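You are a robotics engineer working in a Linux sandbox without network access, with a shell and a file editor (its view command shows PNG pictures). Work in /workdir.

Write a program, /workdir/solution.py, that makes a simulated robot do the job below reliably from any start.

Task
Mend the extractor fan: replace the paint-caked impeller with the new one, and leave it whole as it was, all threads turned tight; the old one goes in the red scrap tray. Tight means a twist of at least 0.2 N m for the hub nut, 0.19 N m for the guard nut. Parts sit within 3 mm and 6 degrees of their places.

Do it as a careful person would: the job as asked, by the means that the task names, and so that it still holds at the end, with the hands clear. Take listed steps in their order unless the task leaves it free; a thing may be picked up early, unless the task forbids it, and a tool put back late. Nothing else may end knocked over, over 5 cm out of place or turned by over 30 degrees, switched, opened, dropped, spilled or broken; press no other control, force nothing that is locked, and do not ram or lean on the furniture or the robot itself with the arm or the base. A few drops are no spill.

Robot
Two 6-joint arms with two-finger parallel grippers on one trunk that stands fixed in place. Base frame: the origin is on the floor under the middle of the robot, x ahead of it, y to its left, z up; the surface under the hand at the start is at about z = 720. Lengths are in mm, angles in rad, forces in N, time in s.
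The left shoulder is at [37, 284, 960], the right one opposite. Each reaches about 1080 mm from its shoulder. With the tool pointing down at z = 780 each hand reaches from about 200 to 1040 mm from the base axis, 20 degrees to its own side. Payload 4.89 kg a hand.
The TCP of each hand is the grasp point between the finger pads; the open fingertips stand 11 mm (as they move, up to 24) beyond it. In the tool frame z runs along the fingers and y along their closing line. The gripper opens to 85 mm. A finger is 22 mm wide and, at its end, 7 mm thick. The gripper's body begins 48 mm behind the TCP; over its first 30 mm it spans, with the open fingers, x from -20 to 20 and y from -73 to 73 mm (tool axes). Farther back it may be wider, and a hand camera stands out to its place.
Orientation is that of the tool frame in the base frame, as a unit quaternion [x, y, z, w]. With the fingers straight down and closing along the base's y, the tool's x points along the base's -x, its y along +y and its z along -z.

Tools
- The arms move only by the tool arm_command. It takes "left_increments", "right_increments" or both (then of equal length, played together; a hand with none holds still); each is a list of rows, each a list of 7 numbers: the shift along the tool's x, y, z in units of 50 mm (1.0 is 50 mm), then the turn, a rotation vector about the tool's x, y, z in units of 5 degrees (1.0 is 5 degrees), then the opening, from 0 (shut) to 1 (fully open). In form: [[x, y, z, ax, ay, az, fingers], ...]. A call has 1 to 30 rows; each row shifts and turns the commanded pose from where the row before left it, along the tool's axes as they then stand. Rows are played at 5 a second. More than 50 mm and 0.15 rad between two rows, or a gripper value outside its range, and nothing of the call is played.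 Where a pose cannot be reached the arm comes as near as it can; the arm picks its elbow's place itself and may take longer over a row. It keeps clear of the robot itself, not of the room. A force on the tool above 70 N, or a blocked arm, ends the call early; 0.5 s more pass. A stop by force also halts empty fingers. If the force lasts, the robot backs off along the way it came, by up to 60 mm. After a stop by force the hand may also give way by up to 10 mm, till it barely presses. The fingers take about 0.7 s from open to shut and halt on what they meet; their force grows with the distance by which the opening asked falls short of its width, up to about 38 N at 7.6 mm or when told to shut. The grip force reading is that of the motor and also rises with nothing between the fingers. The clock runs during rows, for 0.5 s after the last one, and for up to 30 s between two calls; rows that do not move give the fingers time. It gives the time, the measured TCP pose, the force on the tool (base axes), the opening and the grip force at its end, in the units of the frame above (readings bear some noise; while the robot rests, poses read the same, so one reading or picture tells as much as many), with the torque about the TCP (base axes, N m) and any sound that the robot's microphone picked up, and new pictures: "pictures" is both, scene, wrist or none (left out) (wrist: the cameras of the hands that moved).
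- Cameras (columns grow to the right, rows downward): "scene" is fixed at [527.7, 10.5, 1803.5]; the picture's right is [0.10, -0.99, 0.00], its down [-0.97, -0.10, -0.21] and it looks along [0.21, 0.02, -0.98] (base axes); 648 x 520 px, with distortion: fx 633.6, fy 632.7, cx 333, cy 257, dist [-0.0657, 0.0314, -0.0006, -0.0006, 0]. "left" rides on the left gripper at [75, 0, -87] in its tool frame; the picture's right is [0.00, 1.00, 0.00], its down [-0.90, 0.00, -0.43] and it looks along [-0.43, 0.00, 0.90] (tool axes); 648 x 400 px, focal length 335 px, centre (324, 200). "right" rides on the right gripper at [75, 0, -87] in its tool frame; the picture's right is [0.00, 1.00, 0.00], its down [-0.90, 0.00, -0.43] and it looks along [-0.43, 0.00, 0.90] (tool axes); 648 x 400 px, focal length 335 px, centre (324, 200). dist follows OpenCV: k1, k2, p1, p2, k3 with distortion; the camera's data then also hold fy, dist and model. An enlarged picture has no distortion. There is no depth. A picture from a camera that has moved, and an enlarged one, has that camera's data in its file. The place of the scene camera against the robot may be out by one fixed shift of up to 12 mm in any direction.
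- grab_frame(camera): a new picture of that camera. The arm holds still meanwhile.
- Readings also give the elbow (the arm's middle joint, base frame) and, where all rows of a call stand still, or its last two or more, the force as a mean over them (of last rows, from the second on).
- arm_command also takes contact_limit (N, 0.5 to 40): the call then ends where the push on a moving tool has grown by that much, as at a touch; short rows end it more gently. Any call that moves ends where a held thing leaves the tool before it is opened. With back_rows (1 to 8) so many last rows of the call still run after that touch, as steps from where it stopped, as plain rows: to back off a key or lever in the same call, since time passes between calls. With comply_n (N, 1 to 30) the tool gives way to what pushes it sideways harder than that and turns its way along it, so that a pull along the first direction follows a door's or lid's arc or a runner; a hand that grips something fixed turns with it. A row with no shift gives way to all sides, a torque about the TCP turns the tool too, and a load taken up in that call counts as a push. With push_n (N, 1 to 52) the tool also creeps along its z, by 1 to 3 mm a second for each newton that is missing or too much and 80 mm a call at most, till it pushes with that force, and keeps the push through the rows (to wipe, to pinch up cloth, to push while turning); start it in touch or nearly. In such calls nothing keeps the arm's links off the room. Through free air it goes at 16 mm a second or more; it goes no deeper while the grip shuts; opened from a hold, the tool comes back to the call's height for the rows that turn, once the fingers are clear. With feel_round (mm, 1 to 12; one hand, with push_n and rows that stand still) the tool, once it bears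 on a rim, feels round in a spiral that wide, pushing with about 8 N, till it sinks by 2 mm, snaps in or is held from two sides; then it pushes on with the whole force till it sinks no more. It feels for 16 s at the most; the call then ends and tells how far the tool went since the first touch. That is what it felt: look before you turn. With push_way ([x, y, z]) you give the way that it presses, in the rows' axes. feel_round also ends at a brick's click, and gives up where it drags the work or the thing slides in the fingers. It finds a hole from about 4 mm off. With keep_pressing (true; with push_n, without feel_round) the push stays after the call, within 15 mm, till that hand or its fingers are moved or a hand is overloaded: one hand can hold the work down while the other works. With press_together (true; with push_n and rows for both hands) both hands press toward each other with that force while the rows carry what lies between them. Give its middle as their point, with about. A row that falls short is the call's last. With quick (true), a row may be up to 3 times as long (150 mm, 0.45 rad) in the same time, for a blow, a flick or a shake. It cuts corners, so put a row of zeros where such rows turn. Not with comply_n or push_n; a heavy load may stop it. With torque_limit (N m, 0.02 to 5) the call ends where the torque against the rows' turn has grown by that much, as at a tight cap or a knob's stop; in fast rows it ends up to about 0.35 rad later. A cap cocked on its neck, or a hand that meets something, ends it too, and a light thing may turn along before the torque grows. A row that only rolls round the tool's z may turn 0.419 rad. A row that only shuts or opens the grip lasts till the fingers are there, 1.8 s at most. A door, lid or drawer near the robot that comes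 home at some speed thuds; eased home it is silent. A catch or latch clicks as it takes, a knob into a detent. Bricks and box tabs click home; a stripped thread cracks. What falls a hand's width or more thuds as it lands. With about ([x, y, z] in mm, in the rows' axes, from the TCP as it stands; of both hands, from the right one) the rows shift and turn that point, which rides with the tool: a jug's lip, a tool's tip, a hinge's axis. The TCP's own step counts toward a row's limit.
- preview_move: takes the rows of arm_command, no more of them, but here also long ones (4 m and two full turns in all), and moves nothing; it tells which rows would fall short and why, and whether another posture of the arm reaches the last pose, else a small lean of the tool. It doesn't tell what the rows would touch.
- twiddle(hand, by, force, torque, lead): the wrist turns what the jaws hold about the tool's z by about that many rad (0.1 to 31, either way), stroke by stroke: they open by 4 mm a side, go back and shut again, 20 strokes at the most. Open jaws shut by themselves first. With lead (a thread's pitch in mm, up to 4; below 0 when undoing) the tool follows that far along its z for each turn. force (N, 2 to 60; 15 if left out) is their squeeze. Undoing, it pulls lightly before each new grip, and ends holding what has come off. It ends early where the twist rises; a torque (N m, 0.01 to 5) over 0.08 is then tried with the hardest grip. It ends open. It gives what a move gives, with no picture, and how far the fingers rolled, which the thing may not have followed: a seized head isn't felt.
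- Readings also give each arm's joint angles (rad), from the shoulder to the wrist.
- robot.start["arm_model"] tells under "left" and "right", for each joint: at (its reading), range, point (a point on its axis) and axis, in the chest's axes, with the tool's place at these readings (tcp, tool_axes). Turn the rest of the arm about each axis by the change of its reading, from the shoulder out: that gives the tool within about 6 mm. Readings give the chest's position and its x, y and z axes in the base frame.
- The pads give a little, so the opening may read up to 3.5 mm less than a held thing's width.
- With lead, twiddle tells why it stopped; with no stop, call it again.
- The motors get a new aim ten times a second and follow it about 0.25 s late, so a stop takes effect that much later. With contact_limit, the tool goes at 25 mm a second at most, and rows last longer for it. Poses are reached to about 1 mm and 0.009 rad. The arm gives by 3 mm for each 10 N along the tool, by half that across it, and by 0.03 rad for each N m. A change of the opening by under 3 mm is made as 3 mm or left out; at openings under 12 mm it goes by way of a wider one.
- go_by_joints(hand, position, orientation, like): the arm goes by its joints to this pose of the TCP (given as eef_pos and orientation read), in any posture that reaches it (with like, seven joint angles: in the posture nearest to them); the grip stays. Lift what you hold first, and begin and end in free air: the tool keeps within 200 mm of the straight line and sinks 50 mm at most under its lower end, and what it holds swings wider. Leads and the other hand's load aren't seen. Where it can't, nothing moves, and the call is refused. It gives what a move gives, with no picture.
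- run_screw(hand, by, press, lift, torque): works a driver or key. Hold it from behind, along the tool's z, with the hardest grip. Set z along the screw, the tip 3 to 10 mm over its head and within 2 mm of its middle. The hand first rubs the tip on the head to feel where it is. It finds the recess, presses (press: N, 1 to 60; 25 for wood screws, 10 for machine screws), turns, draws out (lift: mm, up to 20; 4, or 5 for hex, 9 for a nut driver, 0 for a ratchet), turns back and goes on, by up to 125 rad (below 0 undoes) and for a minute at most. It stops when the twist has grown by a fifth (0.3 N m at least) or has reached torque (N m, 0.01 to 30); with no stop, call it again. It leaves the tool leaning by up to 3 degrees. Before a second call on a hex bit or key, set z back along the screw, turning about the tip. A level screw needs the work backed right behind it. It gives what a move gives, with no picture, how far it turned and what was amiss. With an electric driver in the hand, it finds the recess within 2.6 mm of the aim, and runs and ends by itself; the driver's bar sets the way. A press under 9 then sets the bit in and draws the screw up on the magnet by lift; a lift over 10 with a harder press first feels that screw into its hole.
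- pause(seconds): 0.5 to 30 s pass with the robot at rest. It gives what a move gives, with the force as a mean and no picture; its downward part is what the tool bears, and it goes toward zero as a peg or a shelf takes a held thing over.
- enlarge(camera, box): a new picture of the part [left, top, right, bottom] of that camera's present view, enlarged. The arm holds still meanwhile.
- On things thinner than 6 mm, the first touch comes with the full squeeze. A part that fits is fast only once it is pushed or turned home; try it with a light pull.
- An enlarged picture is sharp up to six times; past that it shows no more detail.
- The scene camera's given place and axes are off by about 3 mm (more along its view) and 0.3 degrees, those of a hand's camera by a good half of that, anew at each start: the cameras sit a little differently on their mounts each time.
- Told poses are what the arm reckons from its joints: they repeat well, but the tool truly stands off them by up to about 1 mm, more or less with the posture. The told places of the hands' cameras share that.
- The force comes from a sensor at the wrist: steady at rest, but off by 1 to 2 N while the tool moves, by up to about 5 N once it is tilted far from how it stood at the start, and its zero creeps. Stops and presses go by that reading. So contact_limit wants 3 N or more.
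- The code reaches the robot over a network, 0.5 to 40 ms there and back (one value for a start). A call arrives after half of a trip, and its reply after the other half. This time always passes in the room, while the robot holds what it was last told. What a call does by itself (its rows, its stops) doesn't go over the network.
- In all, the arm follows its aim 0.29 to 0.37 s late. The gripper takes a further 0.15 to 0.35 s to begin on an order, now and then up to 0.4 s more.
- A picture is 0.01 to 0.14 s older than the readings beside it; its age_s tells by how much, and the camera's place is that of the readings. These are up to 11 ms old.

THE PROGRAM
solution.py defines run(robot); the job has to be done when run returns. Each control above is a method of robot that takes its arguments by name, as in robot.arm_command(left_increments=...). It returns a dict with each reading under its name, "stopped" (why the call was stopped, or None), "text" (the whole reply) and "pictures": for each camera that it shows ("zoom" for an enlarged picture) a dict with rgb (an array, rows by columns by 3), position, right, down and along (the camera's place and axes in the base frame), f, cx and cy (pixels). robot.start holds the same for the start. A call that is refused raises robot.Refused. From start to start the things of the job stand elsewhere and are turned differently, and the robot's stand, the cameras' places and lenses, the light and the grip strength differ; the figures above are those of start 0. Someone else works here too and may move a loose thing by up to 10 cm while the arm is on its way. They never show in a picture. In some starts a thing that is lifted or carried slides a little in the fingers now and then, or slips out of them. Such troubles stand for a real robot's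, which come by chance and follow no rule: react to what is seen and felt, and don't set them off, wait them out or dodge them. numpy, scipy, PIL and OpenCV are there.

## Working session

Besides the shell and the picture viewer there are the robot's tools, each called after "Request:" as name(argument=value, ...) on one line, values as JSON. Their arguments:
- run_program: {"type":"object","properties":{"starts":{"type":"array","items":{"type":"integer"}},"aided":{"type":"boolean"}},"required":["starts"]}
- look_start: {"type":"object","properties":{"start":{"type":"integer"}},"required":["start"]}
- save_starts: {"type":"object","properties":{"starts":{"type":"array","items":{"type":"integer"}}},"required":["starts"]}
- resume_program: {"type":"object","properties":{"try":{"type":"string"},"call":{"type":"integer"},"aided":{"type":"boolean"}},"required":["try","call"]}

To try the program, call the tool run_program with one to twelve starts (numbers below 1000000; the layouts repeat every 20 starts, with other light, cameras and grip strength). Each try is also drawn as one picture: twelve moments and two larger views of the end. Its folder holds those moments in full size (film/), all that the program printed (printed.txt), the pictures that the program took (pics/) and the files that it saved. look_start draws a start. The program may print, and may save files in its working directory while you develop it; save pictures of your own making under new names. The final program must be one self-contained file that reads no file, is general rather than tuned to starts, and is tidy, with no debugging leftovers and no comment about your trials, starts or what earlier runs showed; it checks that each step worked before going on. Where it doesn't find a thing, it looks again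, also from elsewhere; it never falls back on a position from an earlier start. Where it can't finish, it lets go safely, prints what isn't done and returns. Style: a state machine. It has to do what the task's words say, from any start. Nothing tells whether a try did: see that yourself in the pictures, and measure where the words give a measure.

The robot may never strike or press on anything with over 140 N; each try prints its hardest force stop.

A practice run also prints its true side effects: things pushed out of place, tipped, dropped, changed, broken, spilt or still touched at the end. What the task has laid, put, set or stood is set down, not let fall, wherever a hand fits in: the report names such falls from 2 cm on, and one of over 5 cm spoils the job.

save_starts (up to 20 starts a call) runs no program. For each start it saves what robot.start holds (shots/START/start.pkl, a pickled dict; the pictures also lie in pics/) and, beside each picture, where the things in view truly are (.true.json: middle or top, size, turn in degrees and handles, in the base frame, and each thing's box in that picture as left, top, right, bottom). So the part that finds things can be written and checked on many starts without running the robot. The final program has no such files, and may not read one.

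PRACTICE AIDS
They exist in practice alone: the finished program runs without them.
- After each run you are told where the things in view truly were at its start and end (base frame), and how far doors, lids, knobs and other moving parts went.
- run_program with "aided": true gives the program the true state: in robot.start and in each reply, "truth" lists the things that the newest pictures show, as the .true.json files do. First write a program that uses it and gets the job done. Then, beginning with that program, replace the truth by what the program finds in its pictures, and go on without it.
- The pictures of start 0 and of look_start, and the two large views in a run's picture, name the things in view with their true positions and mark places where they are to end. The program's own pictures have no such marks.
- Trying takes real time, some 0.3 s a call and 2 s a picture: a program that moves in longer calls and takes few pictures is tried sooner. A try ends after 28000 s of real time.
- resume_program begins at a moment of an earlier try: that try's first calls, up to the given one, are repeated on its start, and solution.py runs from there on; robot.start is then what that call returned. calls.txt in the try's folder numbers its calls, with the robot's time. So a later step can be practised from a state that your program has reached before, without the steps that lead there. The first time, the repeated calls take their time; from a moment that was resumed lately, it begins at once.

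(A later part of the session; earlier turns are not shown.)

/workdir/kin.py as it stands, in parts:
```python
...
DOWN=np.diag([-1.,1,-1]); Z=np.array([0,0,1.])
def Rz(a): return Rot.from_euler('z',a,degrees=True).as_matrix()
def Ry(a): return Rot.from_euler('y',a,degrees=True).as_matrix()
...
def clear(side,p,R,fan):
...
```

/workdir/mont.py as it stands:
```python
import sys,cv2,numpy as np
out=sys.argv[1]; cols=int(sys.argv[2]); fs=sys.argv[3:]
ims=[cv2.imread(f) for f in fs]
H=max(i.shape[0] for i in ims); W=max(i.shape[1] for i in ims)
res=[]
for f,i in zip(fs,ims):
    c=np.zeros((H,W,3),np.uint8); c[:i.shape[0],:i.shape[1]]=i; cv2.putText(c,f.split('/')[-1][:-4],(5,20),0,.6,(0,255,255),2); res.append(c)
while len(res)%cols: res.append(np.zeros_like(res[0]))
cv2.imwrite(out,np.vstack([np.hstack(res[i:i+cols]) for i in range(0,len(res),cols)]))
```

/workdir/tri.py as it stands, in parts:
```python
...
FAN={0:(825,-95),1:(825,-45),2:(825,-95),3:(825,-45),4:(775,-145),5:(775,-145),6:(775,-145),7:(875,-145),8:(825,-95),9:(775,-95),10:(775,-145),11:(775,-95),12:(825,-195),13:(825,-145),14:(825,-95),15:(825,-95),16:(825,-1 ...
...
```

View /workdir/my/m1.png

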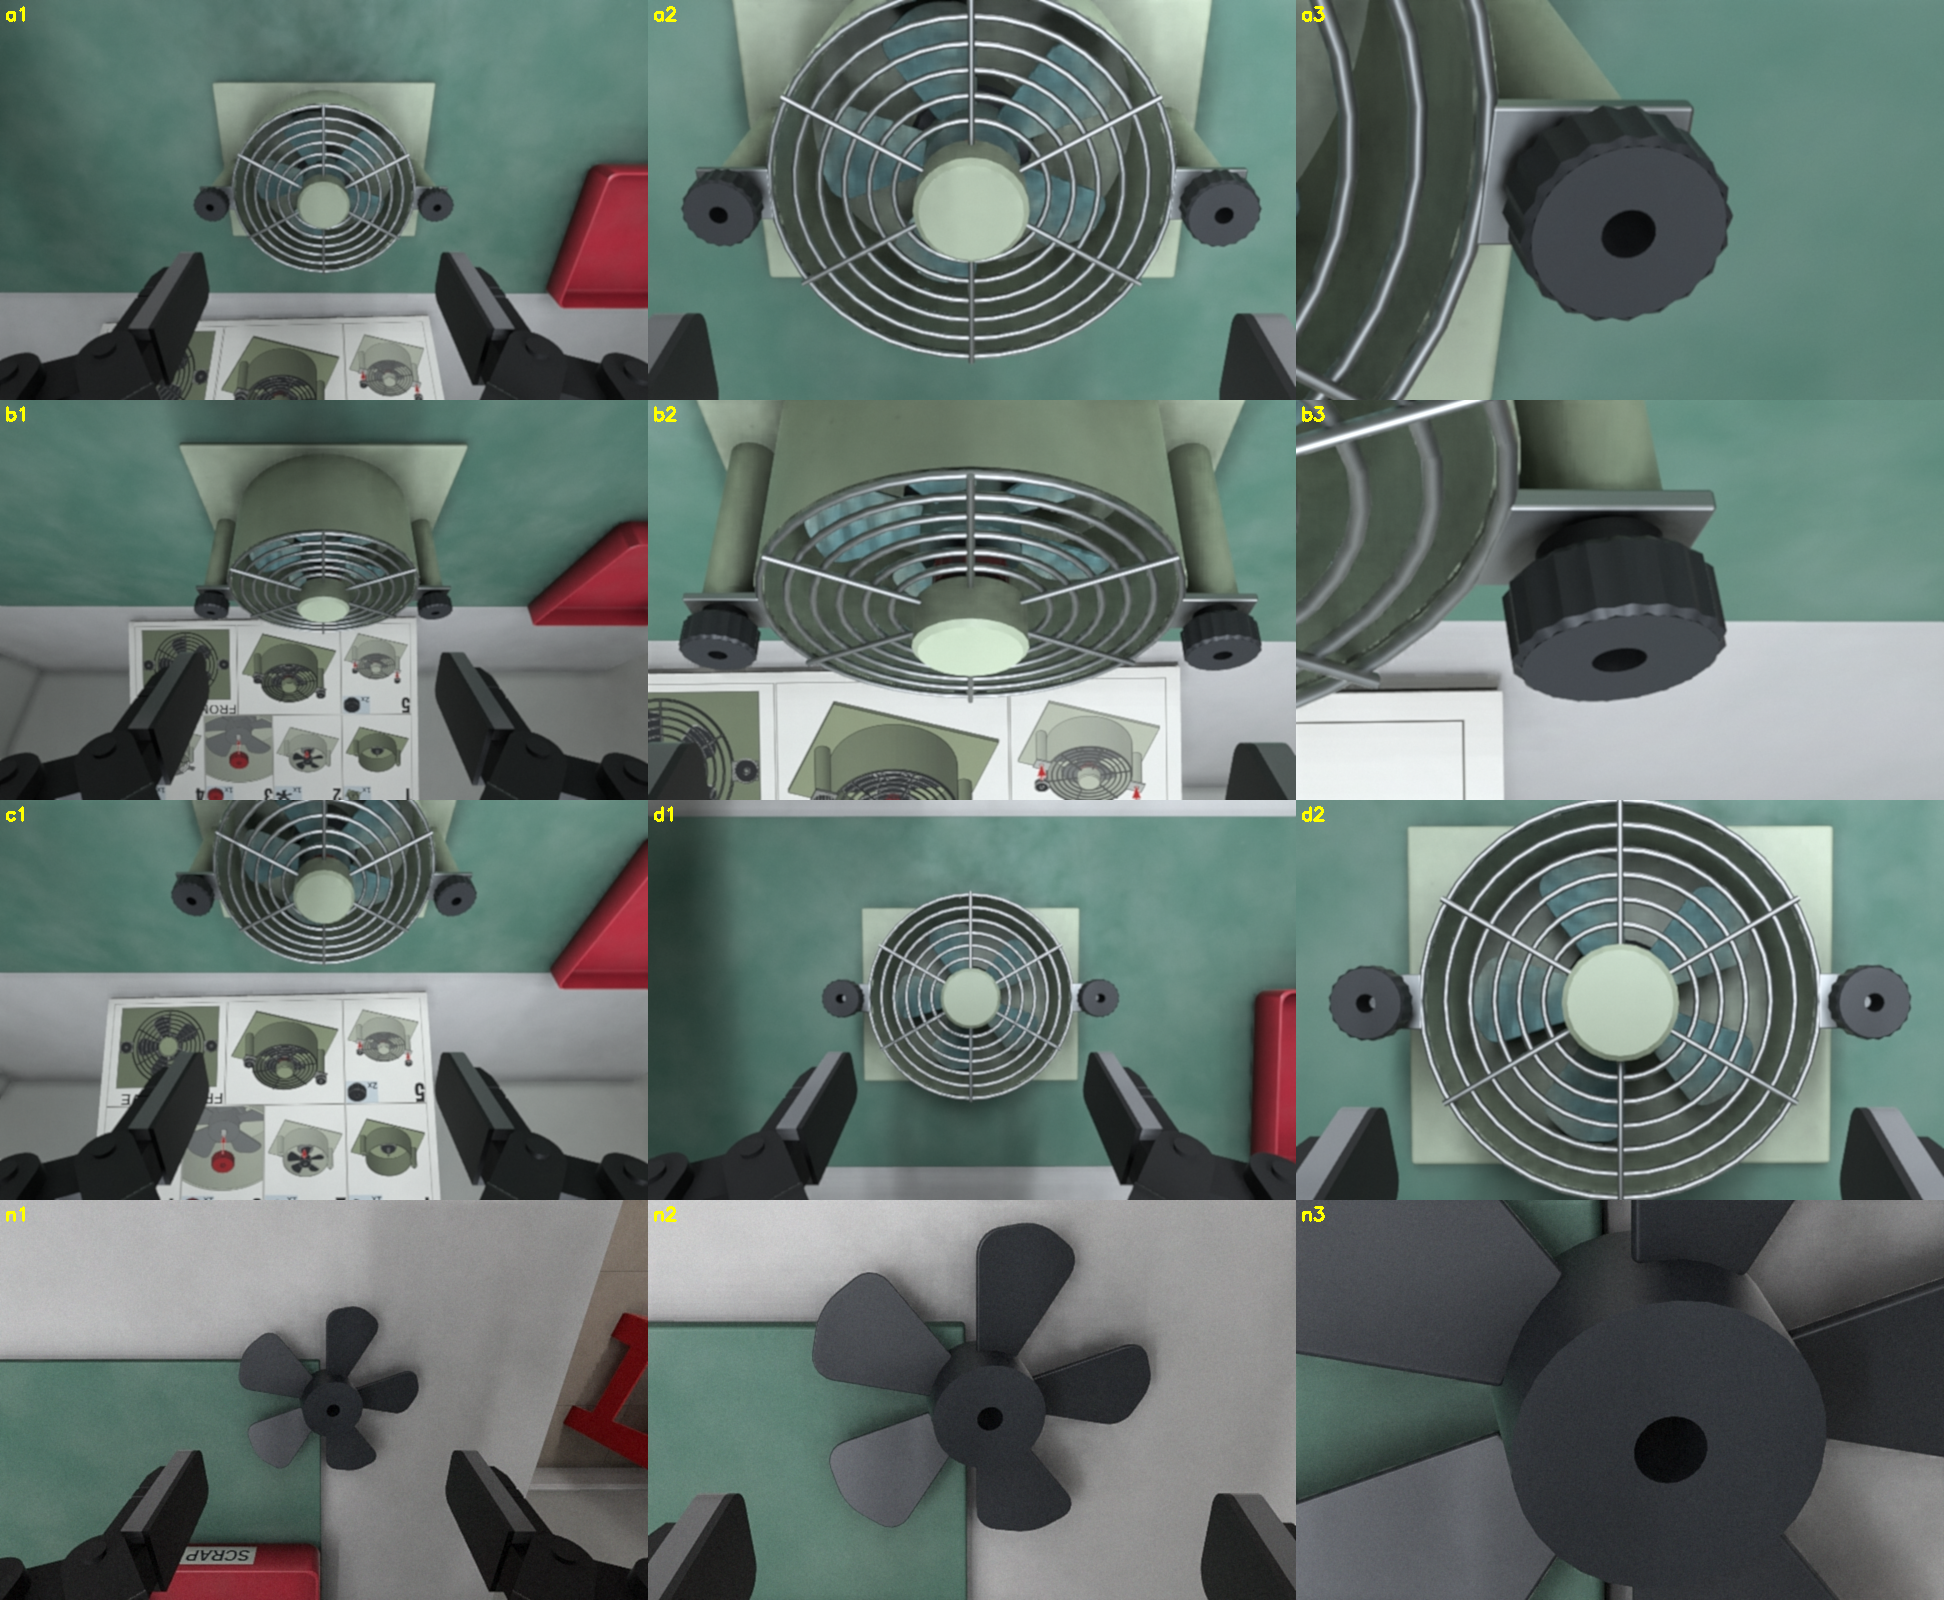

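View /workdir/my/m2.png

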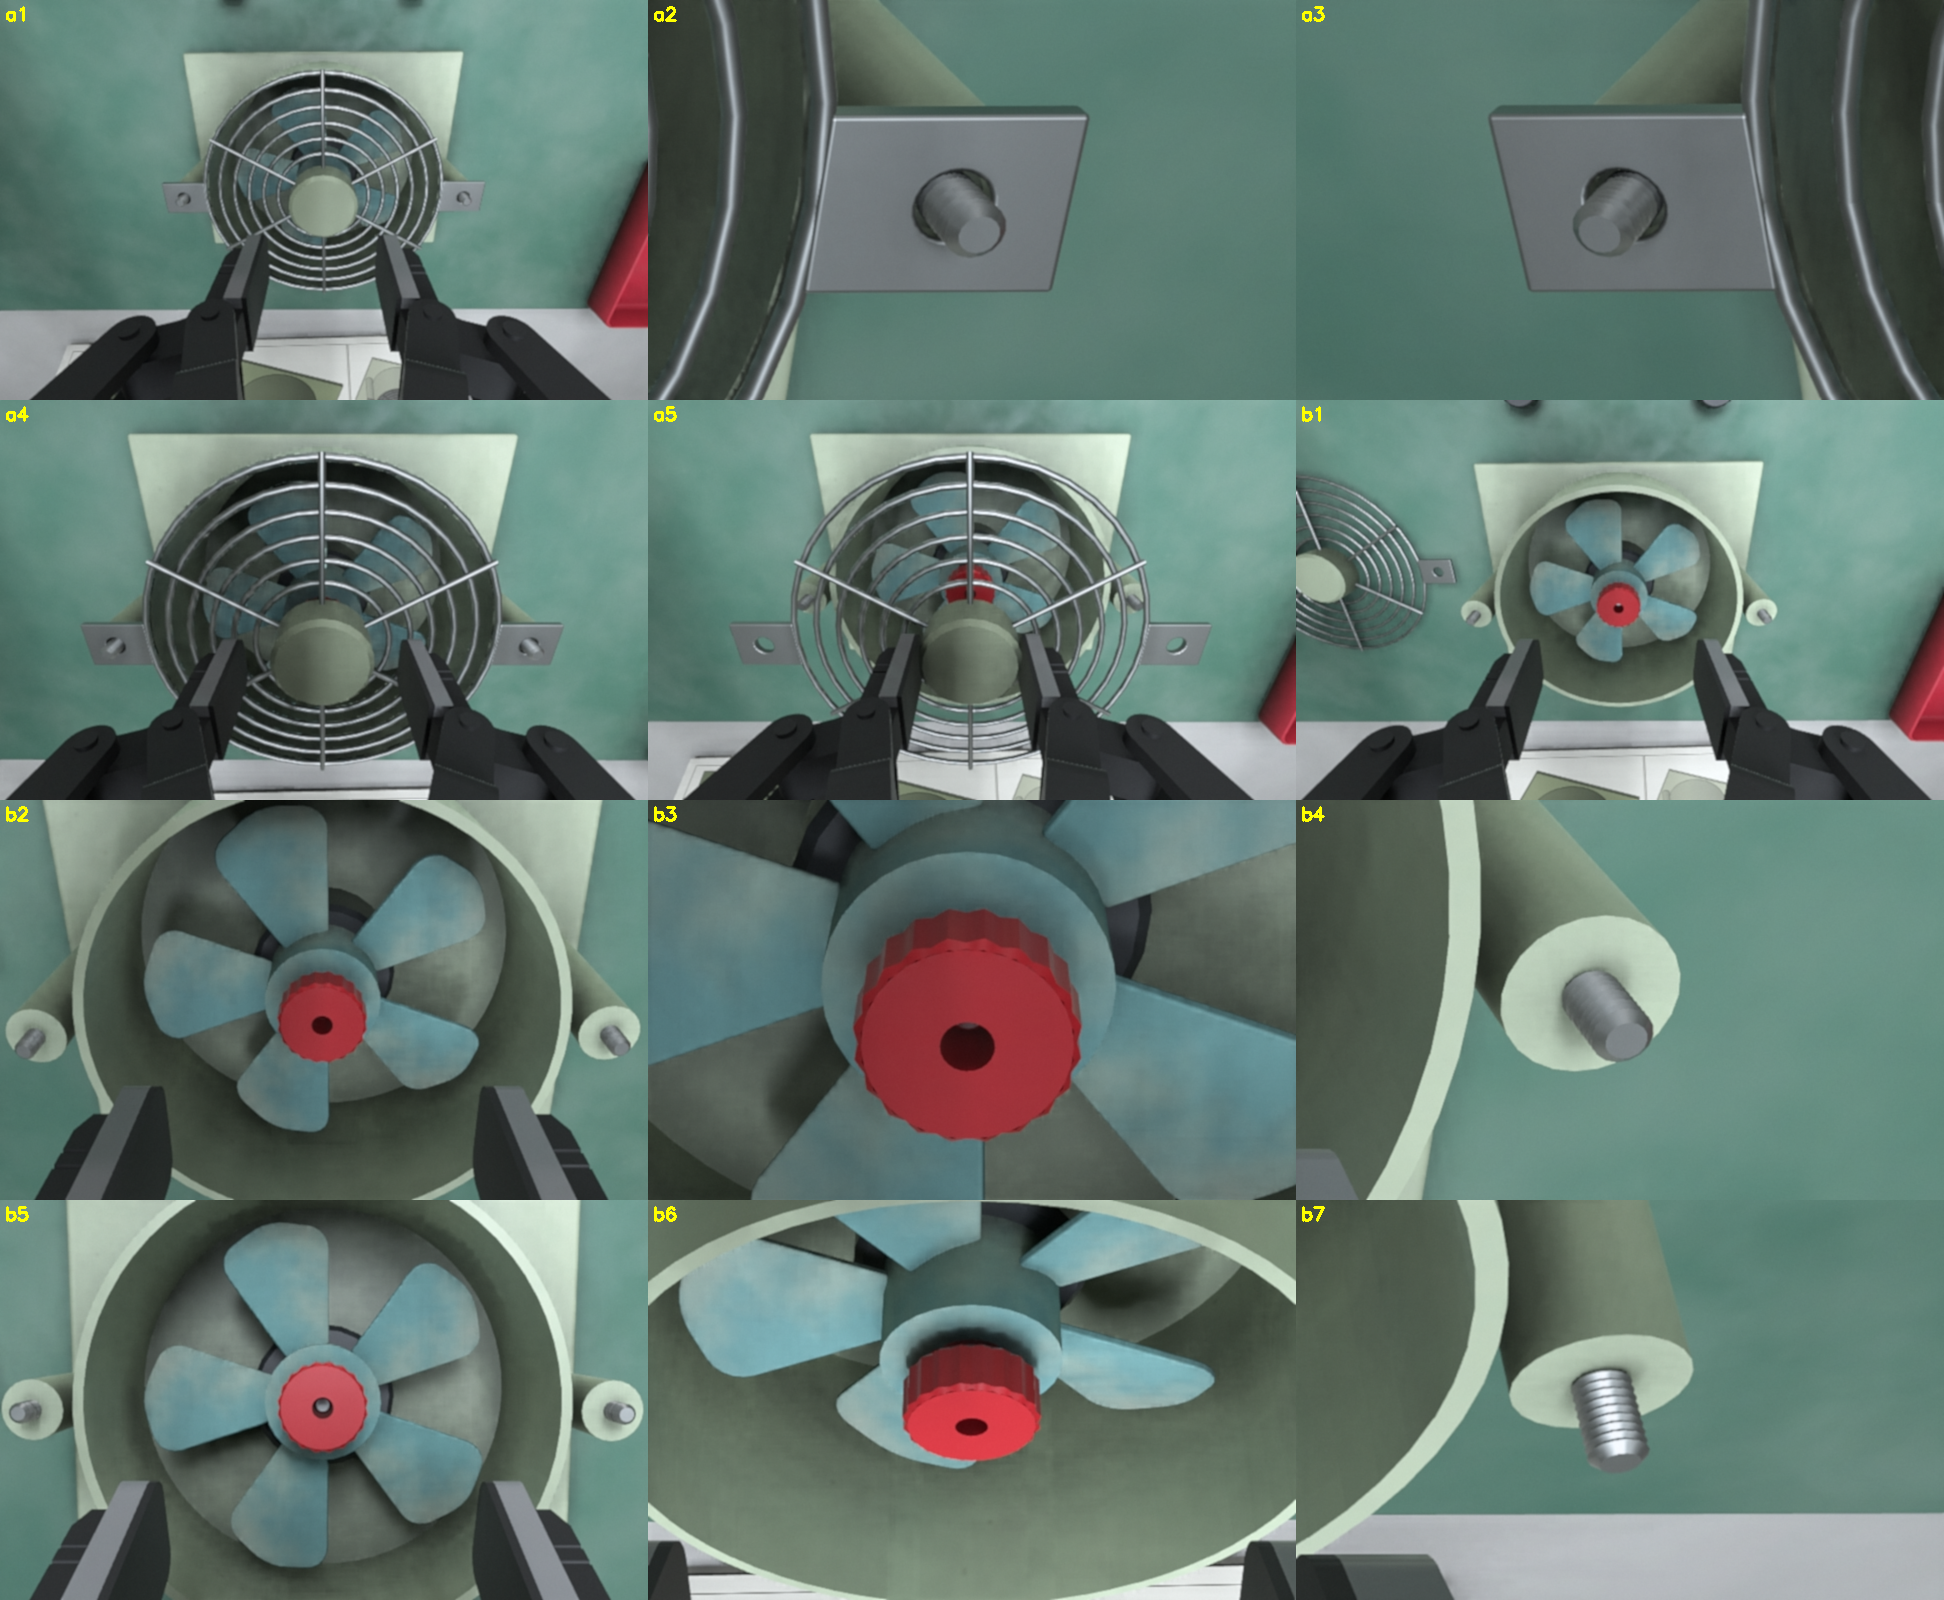

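View /workdir/my/m3.png

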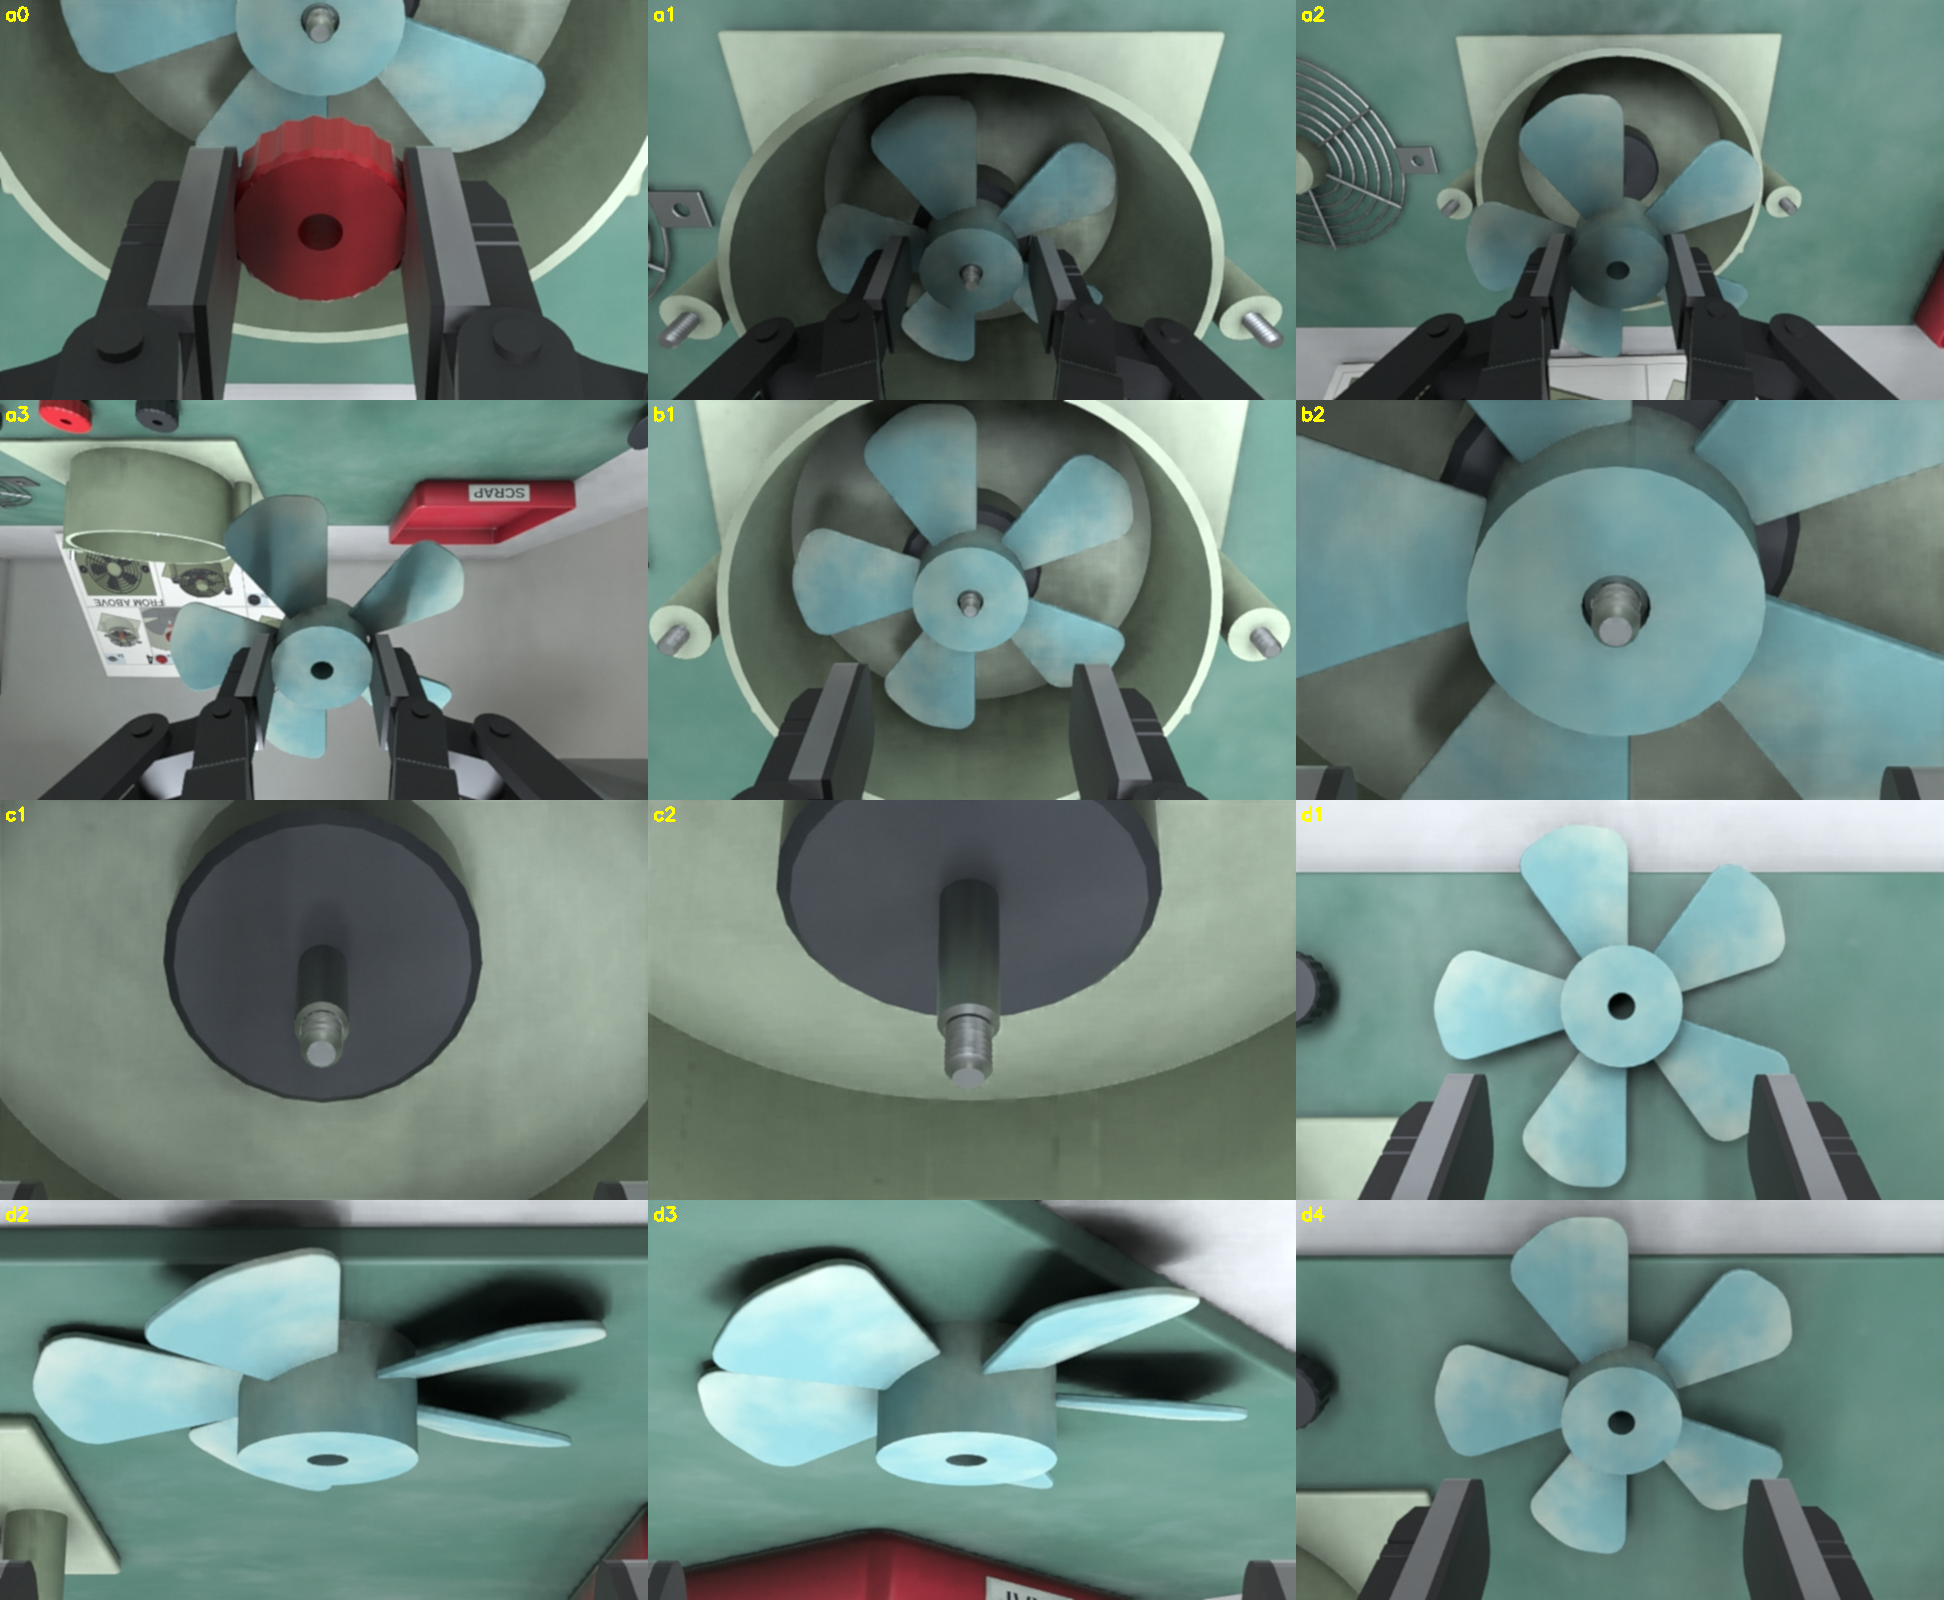

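```bash
cd /workdir; python3 - <<'E'
import json,glob,collections
S=collections.defaultdict(set)
for i in range(20):
    for f in glob.glob(f'shots/{i}/pics/*.true.json'):
        for t in json.load(open(f))['things']:
            S[t['name']].add((tuple(t['size']),t.get('yaw') if 'new' not in t['name'] else 0, tuple(t.get('foot_top_z',[])) if 'new' not in t['name'] else 0))
for k,v in S.items(): print(k,v)
E
python3 mont.py my/m_r.png 4 shots/{0,1,2,3,5,6,7,8,9,10,11,12,13,14,15,16,17,18,19,4}/pics/000_right.png; python3 -c "
import cv2
i=cv2.imread('/workdir/my/m_r.png'); cv2.imwrite('/workdir/my/m_r.png',cv2.resize(i,None,fx=.7,fy=.7,interpolation=cv2.INTER_AREA))"
```

```text
new impeller {((118.0, 121.0, 24.0), 0, 0)}
fan guard {((196.0, 148.0, 18.0), -90.0, (802.0, 820.0))}
hub nut {((28.0, 28.0, 16.0), -90.0, (780.0, 796.0))}
guard nut {((26.0, 26.0, 16.0), -90.0, (805.0, 821.0))}
paint-caked impeller {((118.0, 121.0, 24.0), -90.0, (756.0, 780.0))}
fan scrap {((159.0, 159.0), 46.0, ()), ((159.0, 159.0), -90.0, ())}
fan housing {((200.0, 160.0, 83.0), -90.0, (728.0, 811.0))}
red scrap tray {((165.0, 165.0, 30.0), -90.0, (728.0, 758.0))}
extractor fan board {((860.0, 330.0, 8.0), -90.0, (720.0, 728.0))}
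```

View /workdir/my/m_r.png

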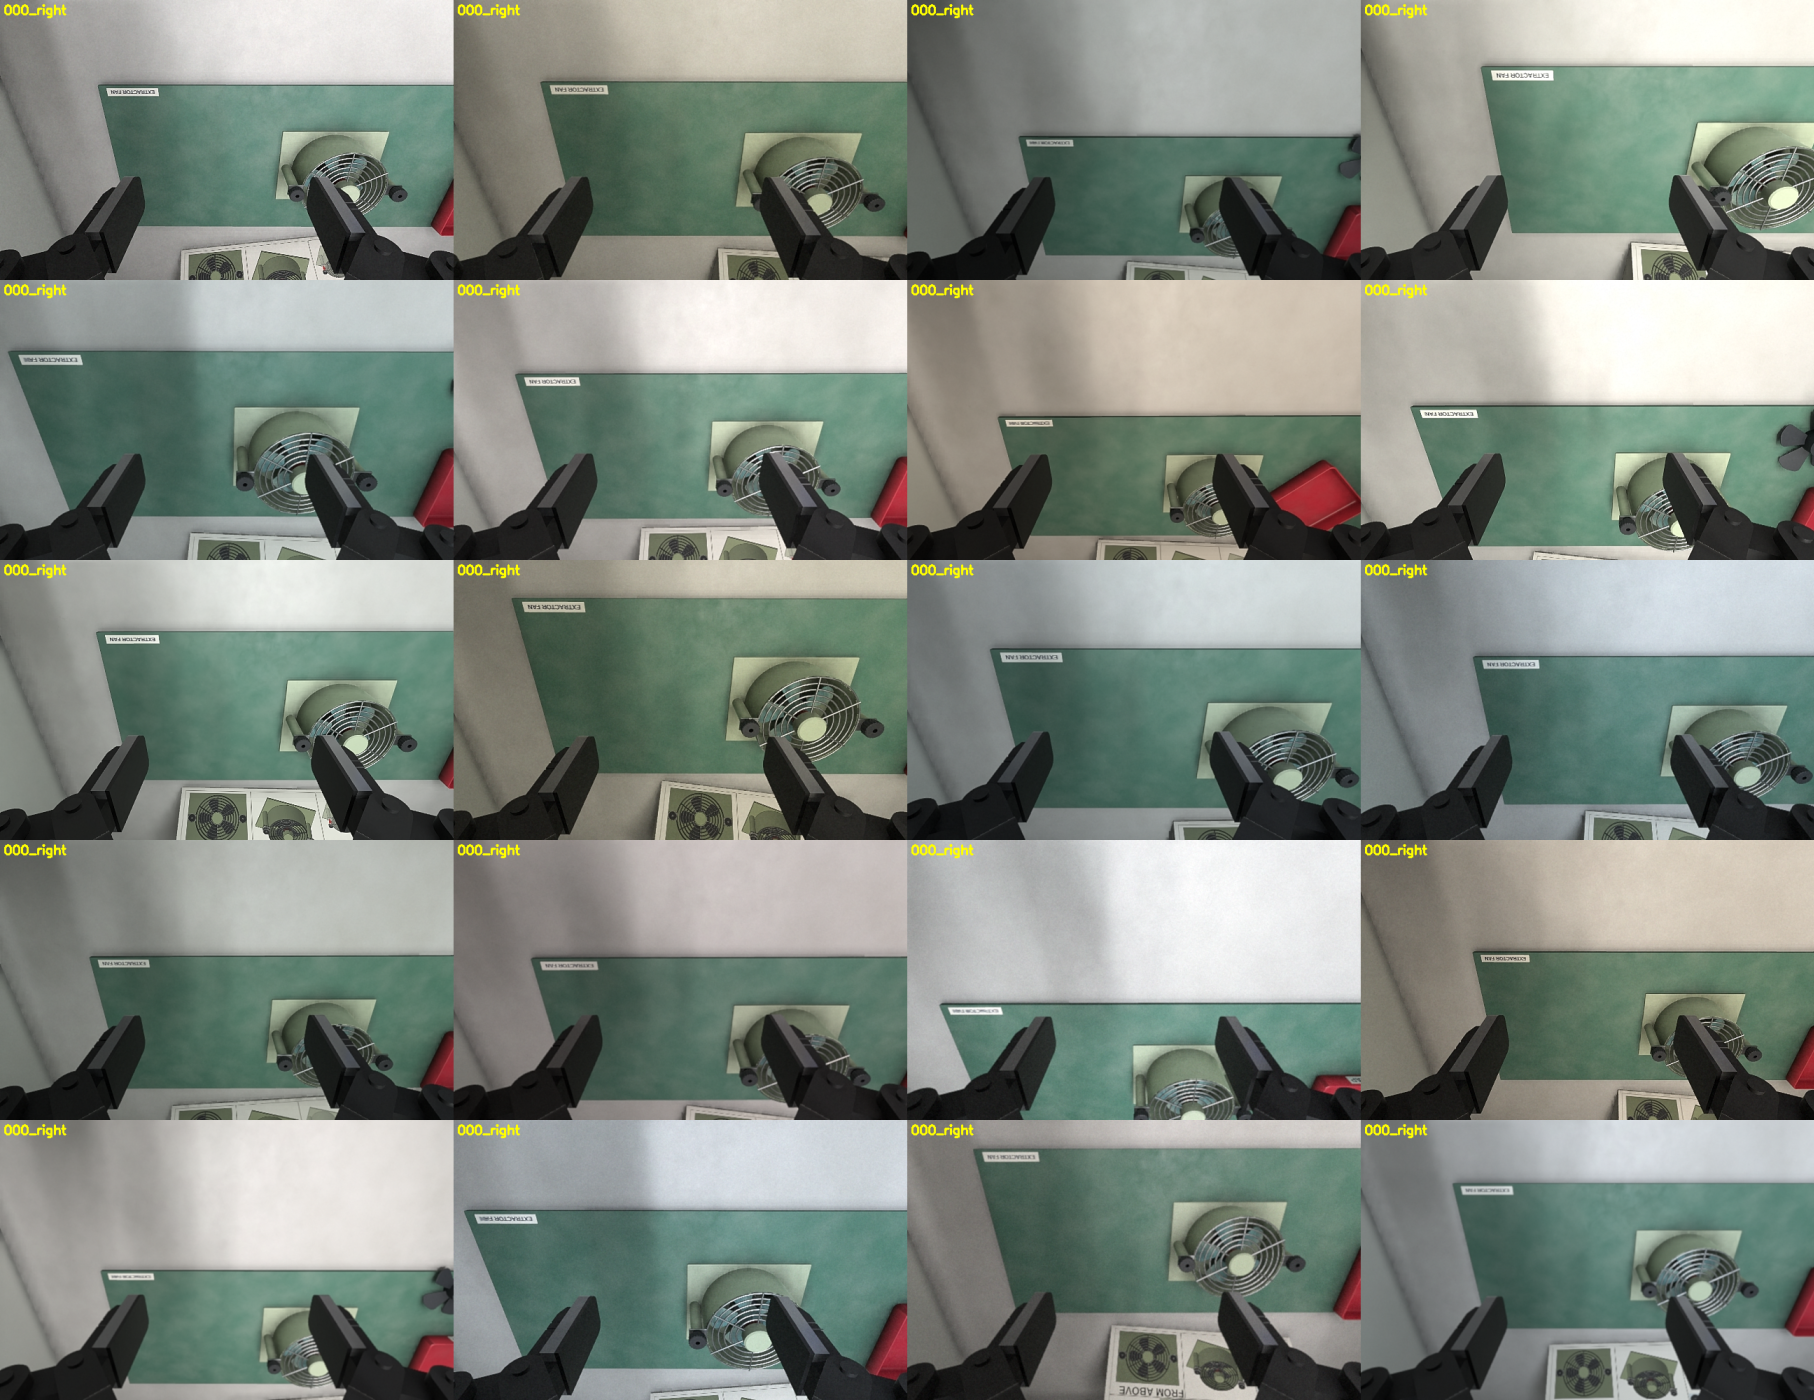

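```bash
cd /workdir; cat > k3.py <<'E'
from kin import *
import pickle
def interp(a,b,n=12):
    (p0,R0),(p1,R1)=a,b; rv=Rot.from_matrix(R0.T@R1).as_rotvec()
    return [(np.array(p0)+(np.array(p1,float)-p0)*t,R0@Rot.from_rotvec(rv*t).as_matrix()) for t in np.linspace(0,1,n)]
def cl(p,R,f):
    c=clear('left',p,R,f)
    return (999,'') if c[0] is None else (c[0]-10,c[2])
if __name__=='__main__':
  for az,le in [(35,30),(30,35),(35,35)]:
    R=Rz(az-180)@Ry(le)@DOWN
    print(az,le,'z',R[:,2].round(2),'cam',(R@[75,0,-87]).round(),'along',(R@[-.43,0,.9]).round(2))
    res=[]
    for i in range(20):
        s=pickle.load(open(f'shots/{i}/start.pkl','rb')); p0=np.array(s['left_eef_pos']); f=FAN[i]
        W=[(p0,DOWN),([470,230,980],DOWN),([500,230,900],R),([f[0]-200,f[1]+290,900],R)]
        res.append([min(cl(p,Q,f)[0] for p,Q in interp(a,b)) for a,b in zip(W,W[1:])])
    print(np.min(res,0))
    for z in (770,800,830,860,900):
        print('z',z,'  y_rel 200 250 300 346 400 450 500 540')
        for xr in (-290,-200,-150,-100,-50,0,78,178):
            print('    ',xr,[min(cl([f[0]+xr,f[1]+yr,z],R,f)[0] for f in set(FAN.values())) for yr in (200,250,300,346,400,450,500,540)])
E
python3 k3.py | sed -n '48,100p'
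```

```text
30 35 z [ 0.5   0.29 -0.82] cam [ 10.   6. 114.] along [ 0.14  0.08 -0.98]
[ -4 141 150]
z 770   y_rel 200 250 300 346 400 450 500 540
     -290 [291, 274, 267, 247, 221, 206, 200, 200]
     -200 [244, 222, 209, 206, 186, 168, 160, 149]
     -150 [223, 197, 180, 174, 178, 149, 120, 101]
     -100 [199, 176, 156, 146, 144, 123, 82, 56]
     -50 [177, 151, 129, 116, 110, 104, 56, 20]
     0 [158, 130, 105, 88, 78, 82, 44, 5]
     78 [134, 104, 76, 53, 38, 38, 42, 2]
     178 [120, 87, 57, 32, 11, 4, -38, -38]
z 800   y_rel 200 250 300 346 400 450 500 540
     -290 [280, 263, 255, 227, 199, 183, 177, 177]
     -200 [231, 208, 194, 190, 161, 140, 133, 133]
     -150 [209, 181, 162, 155, 154, 134, 106, 92]
     -100 [192, 159, 136, 124, 125, 108, 73, 54]
     -50 [172, 144, 116, 99, 95, 94, 54, 20]
     0 [153, 123, 96, 77, 66, 70, 44, 5]
     78 [131, 99, 69, 44, 24, 24, 29, 2]
     178 [113, 80, 49, 21, -5, -10, -38, -38]
z 830   y_rel 200 250 300 346 400 450 500 540
     -290 [273, 254, 241, 210, 180, 162, 155, 155]
     -200 [221, 196, 181, 173, 137, 113, 104, 104]
     -150 [198, 168, 148, 140, 130, 105, 91, 79]
     -100 [179, 145, 118, 105, 105, 97, 58, 37]
     -50 [168, 129, 97, 77, 71, 80, 36, 6]
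     0 [150, 118, 87, 61, 48, 52, 33, 0]
     78 [126, 93, 61, 33, 10, 8, 13, 0]
     178 [108, 76, 44, 13, -19, -27, -38, -38]
z 860   y_rel 200 250 300 346 400 450 500 540
     -290 [267, 248, 228, 195, 163, 143, 135, 135]
     -200 [214, 188, 172, 155, 115, 88, 77, 77]
     -150 [190, 159, 137, 128, 107, 78, 66, 59]
     -100 [171, 134, 105, 90, 89, 74, 46, 26]
     -50 [159, 117, 81, 58, 50, 60, 25, -11]
     0 [148, 111, 69, 38, 21, 27, 22, -17]
     78 [123, 90, 55, 23, -7, -11, -5, -16]
     178 [106, 75, 42, 10, -27, -45, -45, -41]
z 900   y_rel 200 250 300 346 400 450 500 540
     -290 [265, 245, 215, 180, 145, 123, 115, 115]
     -200 [210, 183, 166, 137, 91, 57, 42, 42]
     -150 [185, 152, 129, 119, 82, 44, 26, 26]
     -100 [165, 126, 95, 78, 77, 44, 13, -1]
     -50 [153, 108, 69, 42, 31, 42, 8, -25]
     0 [148, 102, 55, 17, -10, -2, 8, -26]
     78 [123, 89, 54, 15, -24, -40, -34, -31]
     178 [105, 74, 36, 0, -38, -50, -50, -50]
35 35 z [ 0.47  0.33 -0.82] cam [  9.   7. 114.] along [ 0.13  0.09 -0.98]
[ -4 141 150]
z 770   y_rel 200 250 300 346 400 450 500 540
     -290 [290, 271, 262, 246, 221, 206, 201, 201]
     -200 [244, 220, 205, 200, 186, 168, 158, 146]
     -150 [224, 196, 177, 169, 171, 152, 120, 101]
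```

```bash
cd /workdir; python3 - <<'E'
from k3 import *
for i in range(20):
    s=pickle.load(open(f'shots/{i}/start.pkl','rb')); p0=np.array(s['left_eef_pos']); f=FAN[i]
    print(i,p0,f,[cl(p,Q,f) for p,Q in interp((p0,DOWN),([450,180,p0[2]],DOWN),5)], s['right_eef_pos'])
E
```

```text
0 [581.2 197.8 989.5] (825, -95) [(167, 'w1'), (187, 'grip'), (210, 'grip'), (234, 'grip'), (260, 'grip')] [645.8, -299.7, 1049.2]
1 [ 561.7  273.4 1075.8] (825, -45) [(156, 'grip'), (191, 'grip'), (226, 'grip'), (262, 'grip'), (297, 'grip')] [658.6, -256.8, 1014.1]
2 [ 594.4  191.6 1056.9] (825, -95) [(168, 'grip'), (186, 'grip'), (208, 'grip'), (233, 'grip'), (260, 'grip')] [544.8, -298.7, 1052.7]
3 [ 511.8  228.4 1013.2] (825, -45) [(220, 'grip'), (239, 'grip'), (258, 'grip'), (277, 'grip'), (293, 'w1')] [684.9, -319.3, 992.3]
4 [ 520.3  209.  1077.8] (775, -145) [(123, 'grip'), (139, 'grip'), (156, 'grip'), (173, 'grip'), (190, 'grip')] [630.0, -337.8, 1067.0]
5 [ 611.7  158.3 1067. ] (775, -145) [(136, 'grip'), (139, 'grip'), (149, 'grip'), (167, 'grip'), (189, 'grip')] [627.7, -257.5, 988.2]
6 [574.2 151.4 996. ] (775, -145) [(127, 'w1'), (148, 'w1'), (161, 'grip'), (173, 'grip'), (189, 'grip')] [586.0, -303.5, 1022.3]
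7 [ 540.6  147.9 1073.9] (875, -145) [(220, 'grip'), (230, 'grip'), (241, 'grip'), (254, 'grip'), (268, 'grip')] [596.6, -311.6, 1048.9]
8 [ 536.5  162.6 1010.7] (825, -95) [(212, 'w1'), (228, 'grip'), (237, 'grip'), (248, 'grip'), (260, 'grip')] [595.5, -244.9, 982.9]
9 [ 631.7  240.1 1078.9] (775, -95) [(104, 'grip'), (125, 'grip'), (154, 'grip'), (189, 'grip'), (228, 'grip')] [617.6, -303.2, 1044.9]
10 [ 532.8  173.8 1078.7] (775, -145) [(146, 'grip'), (155, 'grip'), (165, 'grip'), (177, 'grip'), (190, 'grip')] [671.7, -328.5, 1012.4]
11 [ 665.6  262.6 1034. ] (775, -95) [(79, 'grip'), (102, 'grip'), (135, 'grip'), (178, 'grip'), (226, 'grip')] [605.3, -314.4, 978.3]
12 [ 571.6  197.8 1056.6] (825, -195) [(90, 'grip'), (116, 'grip'), (143, 'grip'), (170, 'grip'), (199, 'grip')] [638.0, -440.3, 1004.8]
13 [ 522.4  204.  1036.7] (825, -145) [(156, 'grip'), (173, 'grip'), (191, 'grip'), (209, 'grip'), (226, 'grip')] [595.2, -332.4, 1031.5]
14 [ 510.2  231.1 1055. ] (825, -95) [(181, 'grip'), (201, 'grip'), (220, 'grip'), (240, 'grip'), (260, 'grip')] [607.6, -285.6, 988.5]
15 [590.5 293.9 980.1] (825, -95) [(81, 'grip'), (125, 'grip'), (170, 'grip'), (215, 'grip'), (260, 'grip')] [527.1, -192.1, 980.2]
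16 [ 535.9  164.6 1077.3] (825, -145) [(178, 'grip'), (189, 'grip'), (201, 'grip'), (214, 'grip'), (228, 'grip')] [592.0, -359.3, 1057.0]
17 [711.6 246.3 988.6] (825, -195) [(-4, 'grip'), (21, 'grip'), (73, 'grip'), (134, 'grip'), (199, 'grip')] [515.8, -372.0, 1049.3]
18 [ 576.5  229.  1044.2] (775, -145) [(75, 'grip'), (100, 'grip'), (128, 'grip'), (158, 'grip'), (189, 'grip')] [600.7, -253.8, 984.9]
19 [ 612.   145.4 1082.1] (775, -145) [(150, 'grip'), (149, 'grip'), (157, 'grip'), (171, 'grip'), (191, 'grip')] [683.1, -313.3, 1059.7]
```

```bash
cd /workdir; cat > dev2.py <<'E'
import numpy as np, cv2, pickle, time
from scipy.spatial.transform import Rotation as Rot
np.set_printoptions(suppress=True,precision=1,linewidth=200)
DOWN = np.diag([-1.,1,-1]); Z=np.array([0,0,1.])
def Rz(a): return Rot.from_euler('z',a,degrees=True).as_matrix()
def Ry(a): return Rot.from_euler('y',a,degrees=True).as_matrix()
T0=time.time()
TRUTH={}
def note(r):
    seen={}
    for o in r.get('truth') or []:
        n=o['name']; k=seen[n]=seen.get(n,-1)+1
        if 'centre' not in o and 'top' not in o: continue
        v=(*o.get('centre',o.get('top')),o.get('yaw'),o.get('tilt'))
        if n=='guard nut': n+=str(k)
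        if TRUTH.get(n)!=v: print('        T',n,v)
        TRUTH[n]=v
class Arm:
    def __init__(s,robot,side):
        s.robot,s.side,s.r=robot,side,robot.start
        s.p,s.R=s.mp,s.mR; s.opening=min(1.,round(s.gap/85,2))
    mp=property(lambda s:np.array(s.r[s.side+'_eef_pos']))
    mR=property(lambda s:Rot.from_quat(s.r[s.side+'_orientation']).as_matrix())
    gap=property(lambda s:s.r[s.side+'_finger_gap'])
    def play(s,rows,tag='',**k):
        s.r=r=s.robot.arm_command(**{s.side+'_increments':rows},pictures='none',**k); h=s.side
        s.opening=rows[-1][6]; return r
    def log(s,tag):
        r=s.r;h=s.side
        print(h[0],tag,'t=%.1f/%.0f'%(r['clock'],time.time()-T0),s.mp,'e',s.mp-s.p,np.degrees(Rot.from_matrix(s.mR@s.R.T).as_rotvec()),'F',r[h+'_contact_force'],'Tz',r[h+'_wrist_torque'][2],'gap',s.gap,r[h+'_grasp_force'],'j6',r[h+'_joint angles'][-1],(r['stopped'] or '')[:60])
        e=[l for l in r['text'].split('\n') if l and not l.startswith(('left_','right_','chest','clock','stopped','right joints allow','left joints allow'))]
        if e: print('     ',e)
        note(r)
    def move(s,p=None,R=None,opening=None,step=40,tag='move',**k):
        p=s.p if p is None else np.array(p,float); R=s.R if R is None else R; o=s.opening if opening is None else opening
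        d=p-s.p; rv=Rot.from_matrix(s.R.T@R).as_rotvec()
        n=max(1,int(np.ceil(max(np.linalg.norm(d)/step,np.linalg.norm(rv)/.14))))
        for i0 in range(0,n,30):
            rows=[];p0=s.p.copy()
            for i in range(i0,min(n,i0+30)):
                rows.append([*map(float,s.R.T@d/n/50),*map(float,np.degrees(rv/n)/5),float(o)])
                s.p=s.p+d/n; s.R=s.R@Rot.from_rotvec(rv/n).as_matrix()
            r=s.play(rows,**k)
            if r['stopped']:
                if np.linalg.norm(rv)<1e-3 and np.linalg.norm(d)>0:
                    u=d/np.linalg.norm(d); s.p=p0+u*((s.mp-p0)@u)
                else: s.p,s.R=s.mp,s.mR
                break
        s.log(tag); return r['stopped']
    def grip(s,o): return s.move(opening=o,tag='grip')
    def keep(s,n,r,c):
        p=dict(r['pictures'][c]); p['tcp']=s.mp;p['R']=s.mR;p['cmd']=(s.p,s.R);p['gap']=s.gap;p['truth']=r.get('truth'); note(r)
        cv2.imwrite(n+'.png',p['rgb'][:,:,::-1]); del p['rgb']; pickle.dump(p,open(n+'.pkl','wb')); return p
    def snap(s,n): return s.keep(n,s.robot.grab_frame(camera=s.side),s.side)
    def zoom(s,n,X,half):
        R=s.mR; d=R.T@(np.array(X)-s.mp)-[75,0,-87]; dist=d@[-.4305,0,.9026]
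        u=324+335.2*d[1]/dist; v=200+335.2*(d@[-.9026,0,-.4305])/dist; w=half/dist*335.2
        box=[int(max(0,u-w*1.62)),int(max(0,v-w)),int(min(648,u+w*1.62)),int(min(400,v+w))]
        return s.keep(n,s.robot.enlarge(camera=s.side,box=box),'zoom')
def hub(name):
    x,y,z,yaw,tilt=TRUTH[name]; a=np.radians(yaw)
    return np.array([x-3.4*np.cos(a),y-3.4*np.sin(a),z+12])
E
cat > e10.py <<'E'
LEAN=35; RL=Rz(35-180)@Ry(LEAN)@DOWN; U=Rz(35)@[1,0,0]
def lgrasp(L,tag):
    H=hub('new impeller'); off=lambda: -2.1*U+15*Z
    L.move(H+off()-40*U+70*Z,RL,opening=.7); L.snap(tag+'a')
    H2=hub('new impeller')
    if np.linalg.norm(H2-H)>2: print('MOVED',H2-H); H=H2; L.move(H+off()-40*U+70*Z); L.snap(tag+'a2'); H=hub('new impeller')
    L.zoom(tag+'b',H,70)
    L.move(H+off()+25*Z); H2=hub('new impeller')
    if np.linalg.norm(H2-H)>2: print('MOVED LATE',H2-H); H=H2; L.move(H+off()+25*Z)
    L.move(H+off(),step=6,contact_limit=3); L.grip(0); L.snap(tag+'c')
def setdown(A,z):
    A.move([*A.p[:2],z+10],step=20); A.move(A.p-20*Z,step=2,contact_limit=4); A.grip(.65); A.move(A.p+50*Z)
def run(robot):
    note(robot.start)
    L,R=Arm(robot,'left'),Arm(robot,'right')
    L.move([450,180,L.p[2]])
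    R.move([720,-130,1020],DOWN,opening=1); R.snap('r0')
    F=np.array([*TRUTH['fan housing'][:2],0.])
    R.move(F+[-10,0,925]); R.snap('r1'); R.zoom('r2',F+[0,86,821],22); R.zoom('r3',F+[0,-86,821],22)
    R.move([600,-330,950])
    L.move([500,230,900],RL); L.move(F+[-200,290,900]); L.snap('l0')
    L.move(F+[-40,270,850]); L.snap('l1'); L.move(F+[-200,290,860])
    lgrasp(L,'l2')
    L.move(L.p+18*Z,step=10); L.snap('l3')
    S=F+[-250,60,744]; off=-2.1*U+15*Z
    L.move([*(S+off)[:2],L.p[2]],step=30); L.snap('l4')
    setdown(L,744+15); L.move([480,250,880])
    H=hub('new impeller')
    R.move(H+[-10,0,110],opening=.65); R.snap('r4'); H=hub('new impeller'); R.zoom('r5',H,70)
    R.move(H+40*Z); R.move(H+13.5*Z,step=6,contact_limit=3); R.grip(0); R.snap('r6')
    R.move(R.p+20*Z,step=10); R.move(R.p+[0,-150,0]); R.move(R.p+70*Z); R.snap('r7'); R.move(R.p-70*Z); R.move(R.p+[0,150,0]); R.snap('r8')
    setdown(R,744+13.5); R.move([600,-330,900])
    lgrasp(L,'l5')
    T=np.array([*TRUTH['fan scrap'][:2],756.])
    L.move(L.p+20*Z,step=10); L.move([S[0],T[1]-30,L.p[2]]); L.move([T[0]-180,T[1],756+15+38]); L.snap('l6')
    T=np.array([*TRUTH['fan scrap'][:2],756.])
    L.move(T+off+38*Z,step=30); L.snap('l7'); setdown(L,756+15); L.snap('l8'); L.move([500,230,850])
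E
cat > mk.sh <<'E'
#!/bin/bash
cat dev2.py $1 > solution.py
E
./mk.sh e10.py
```

```text
(no output)
```

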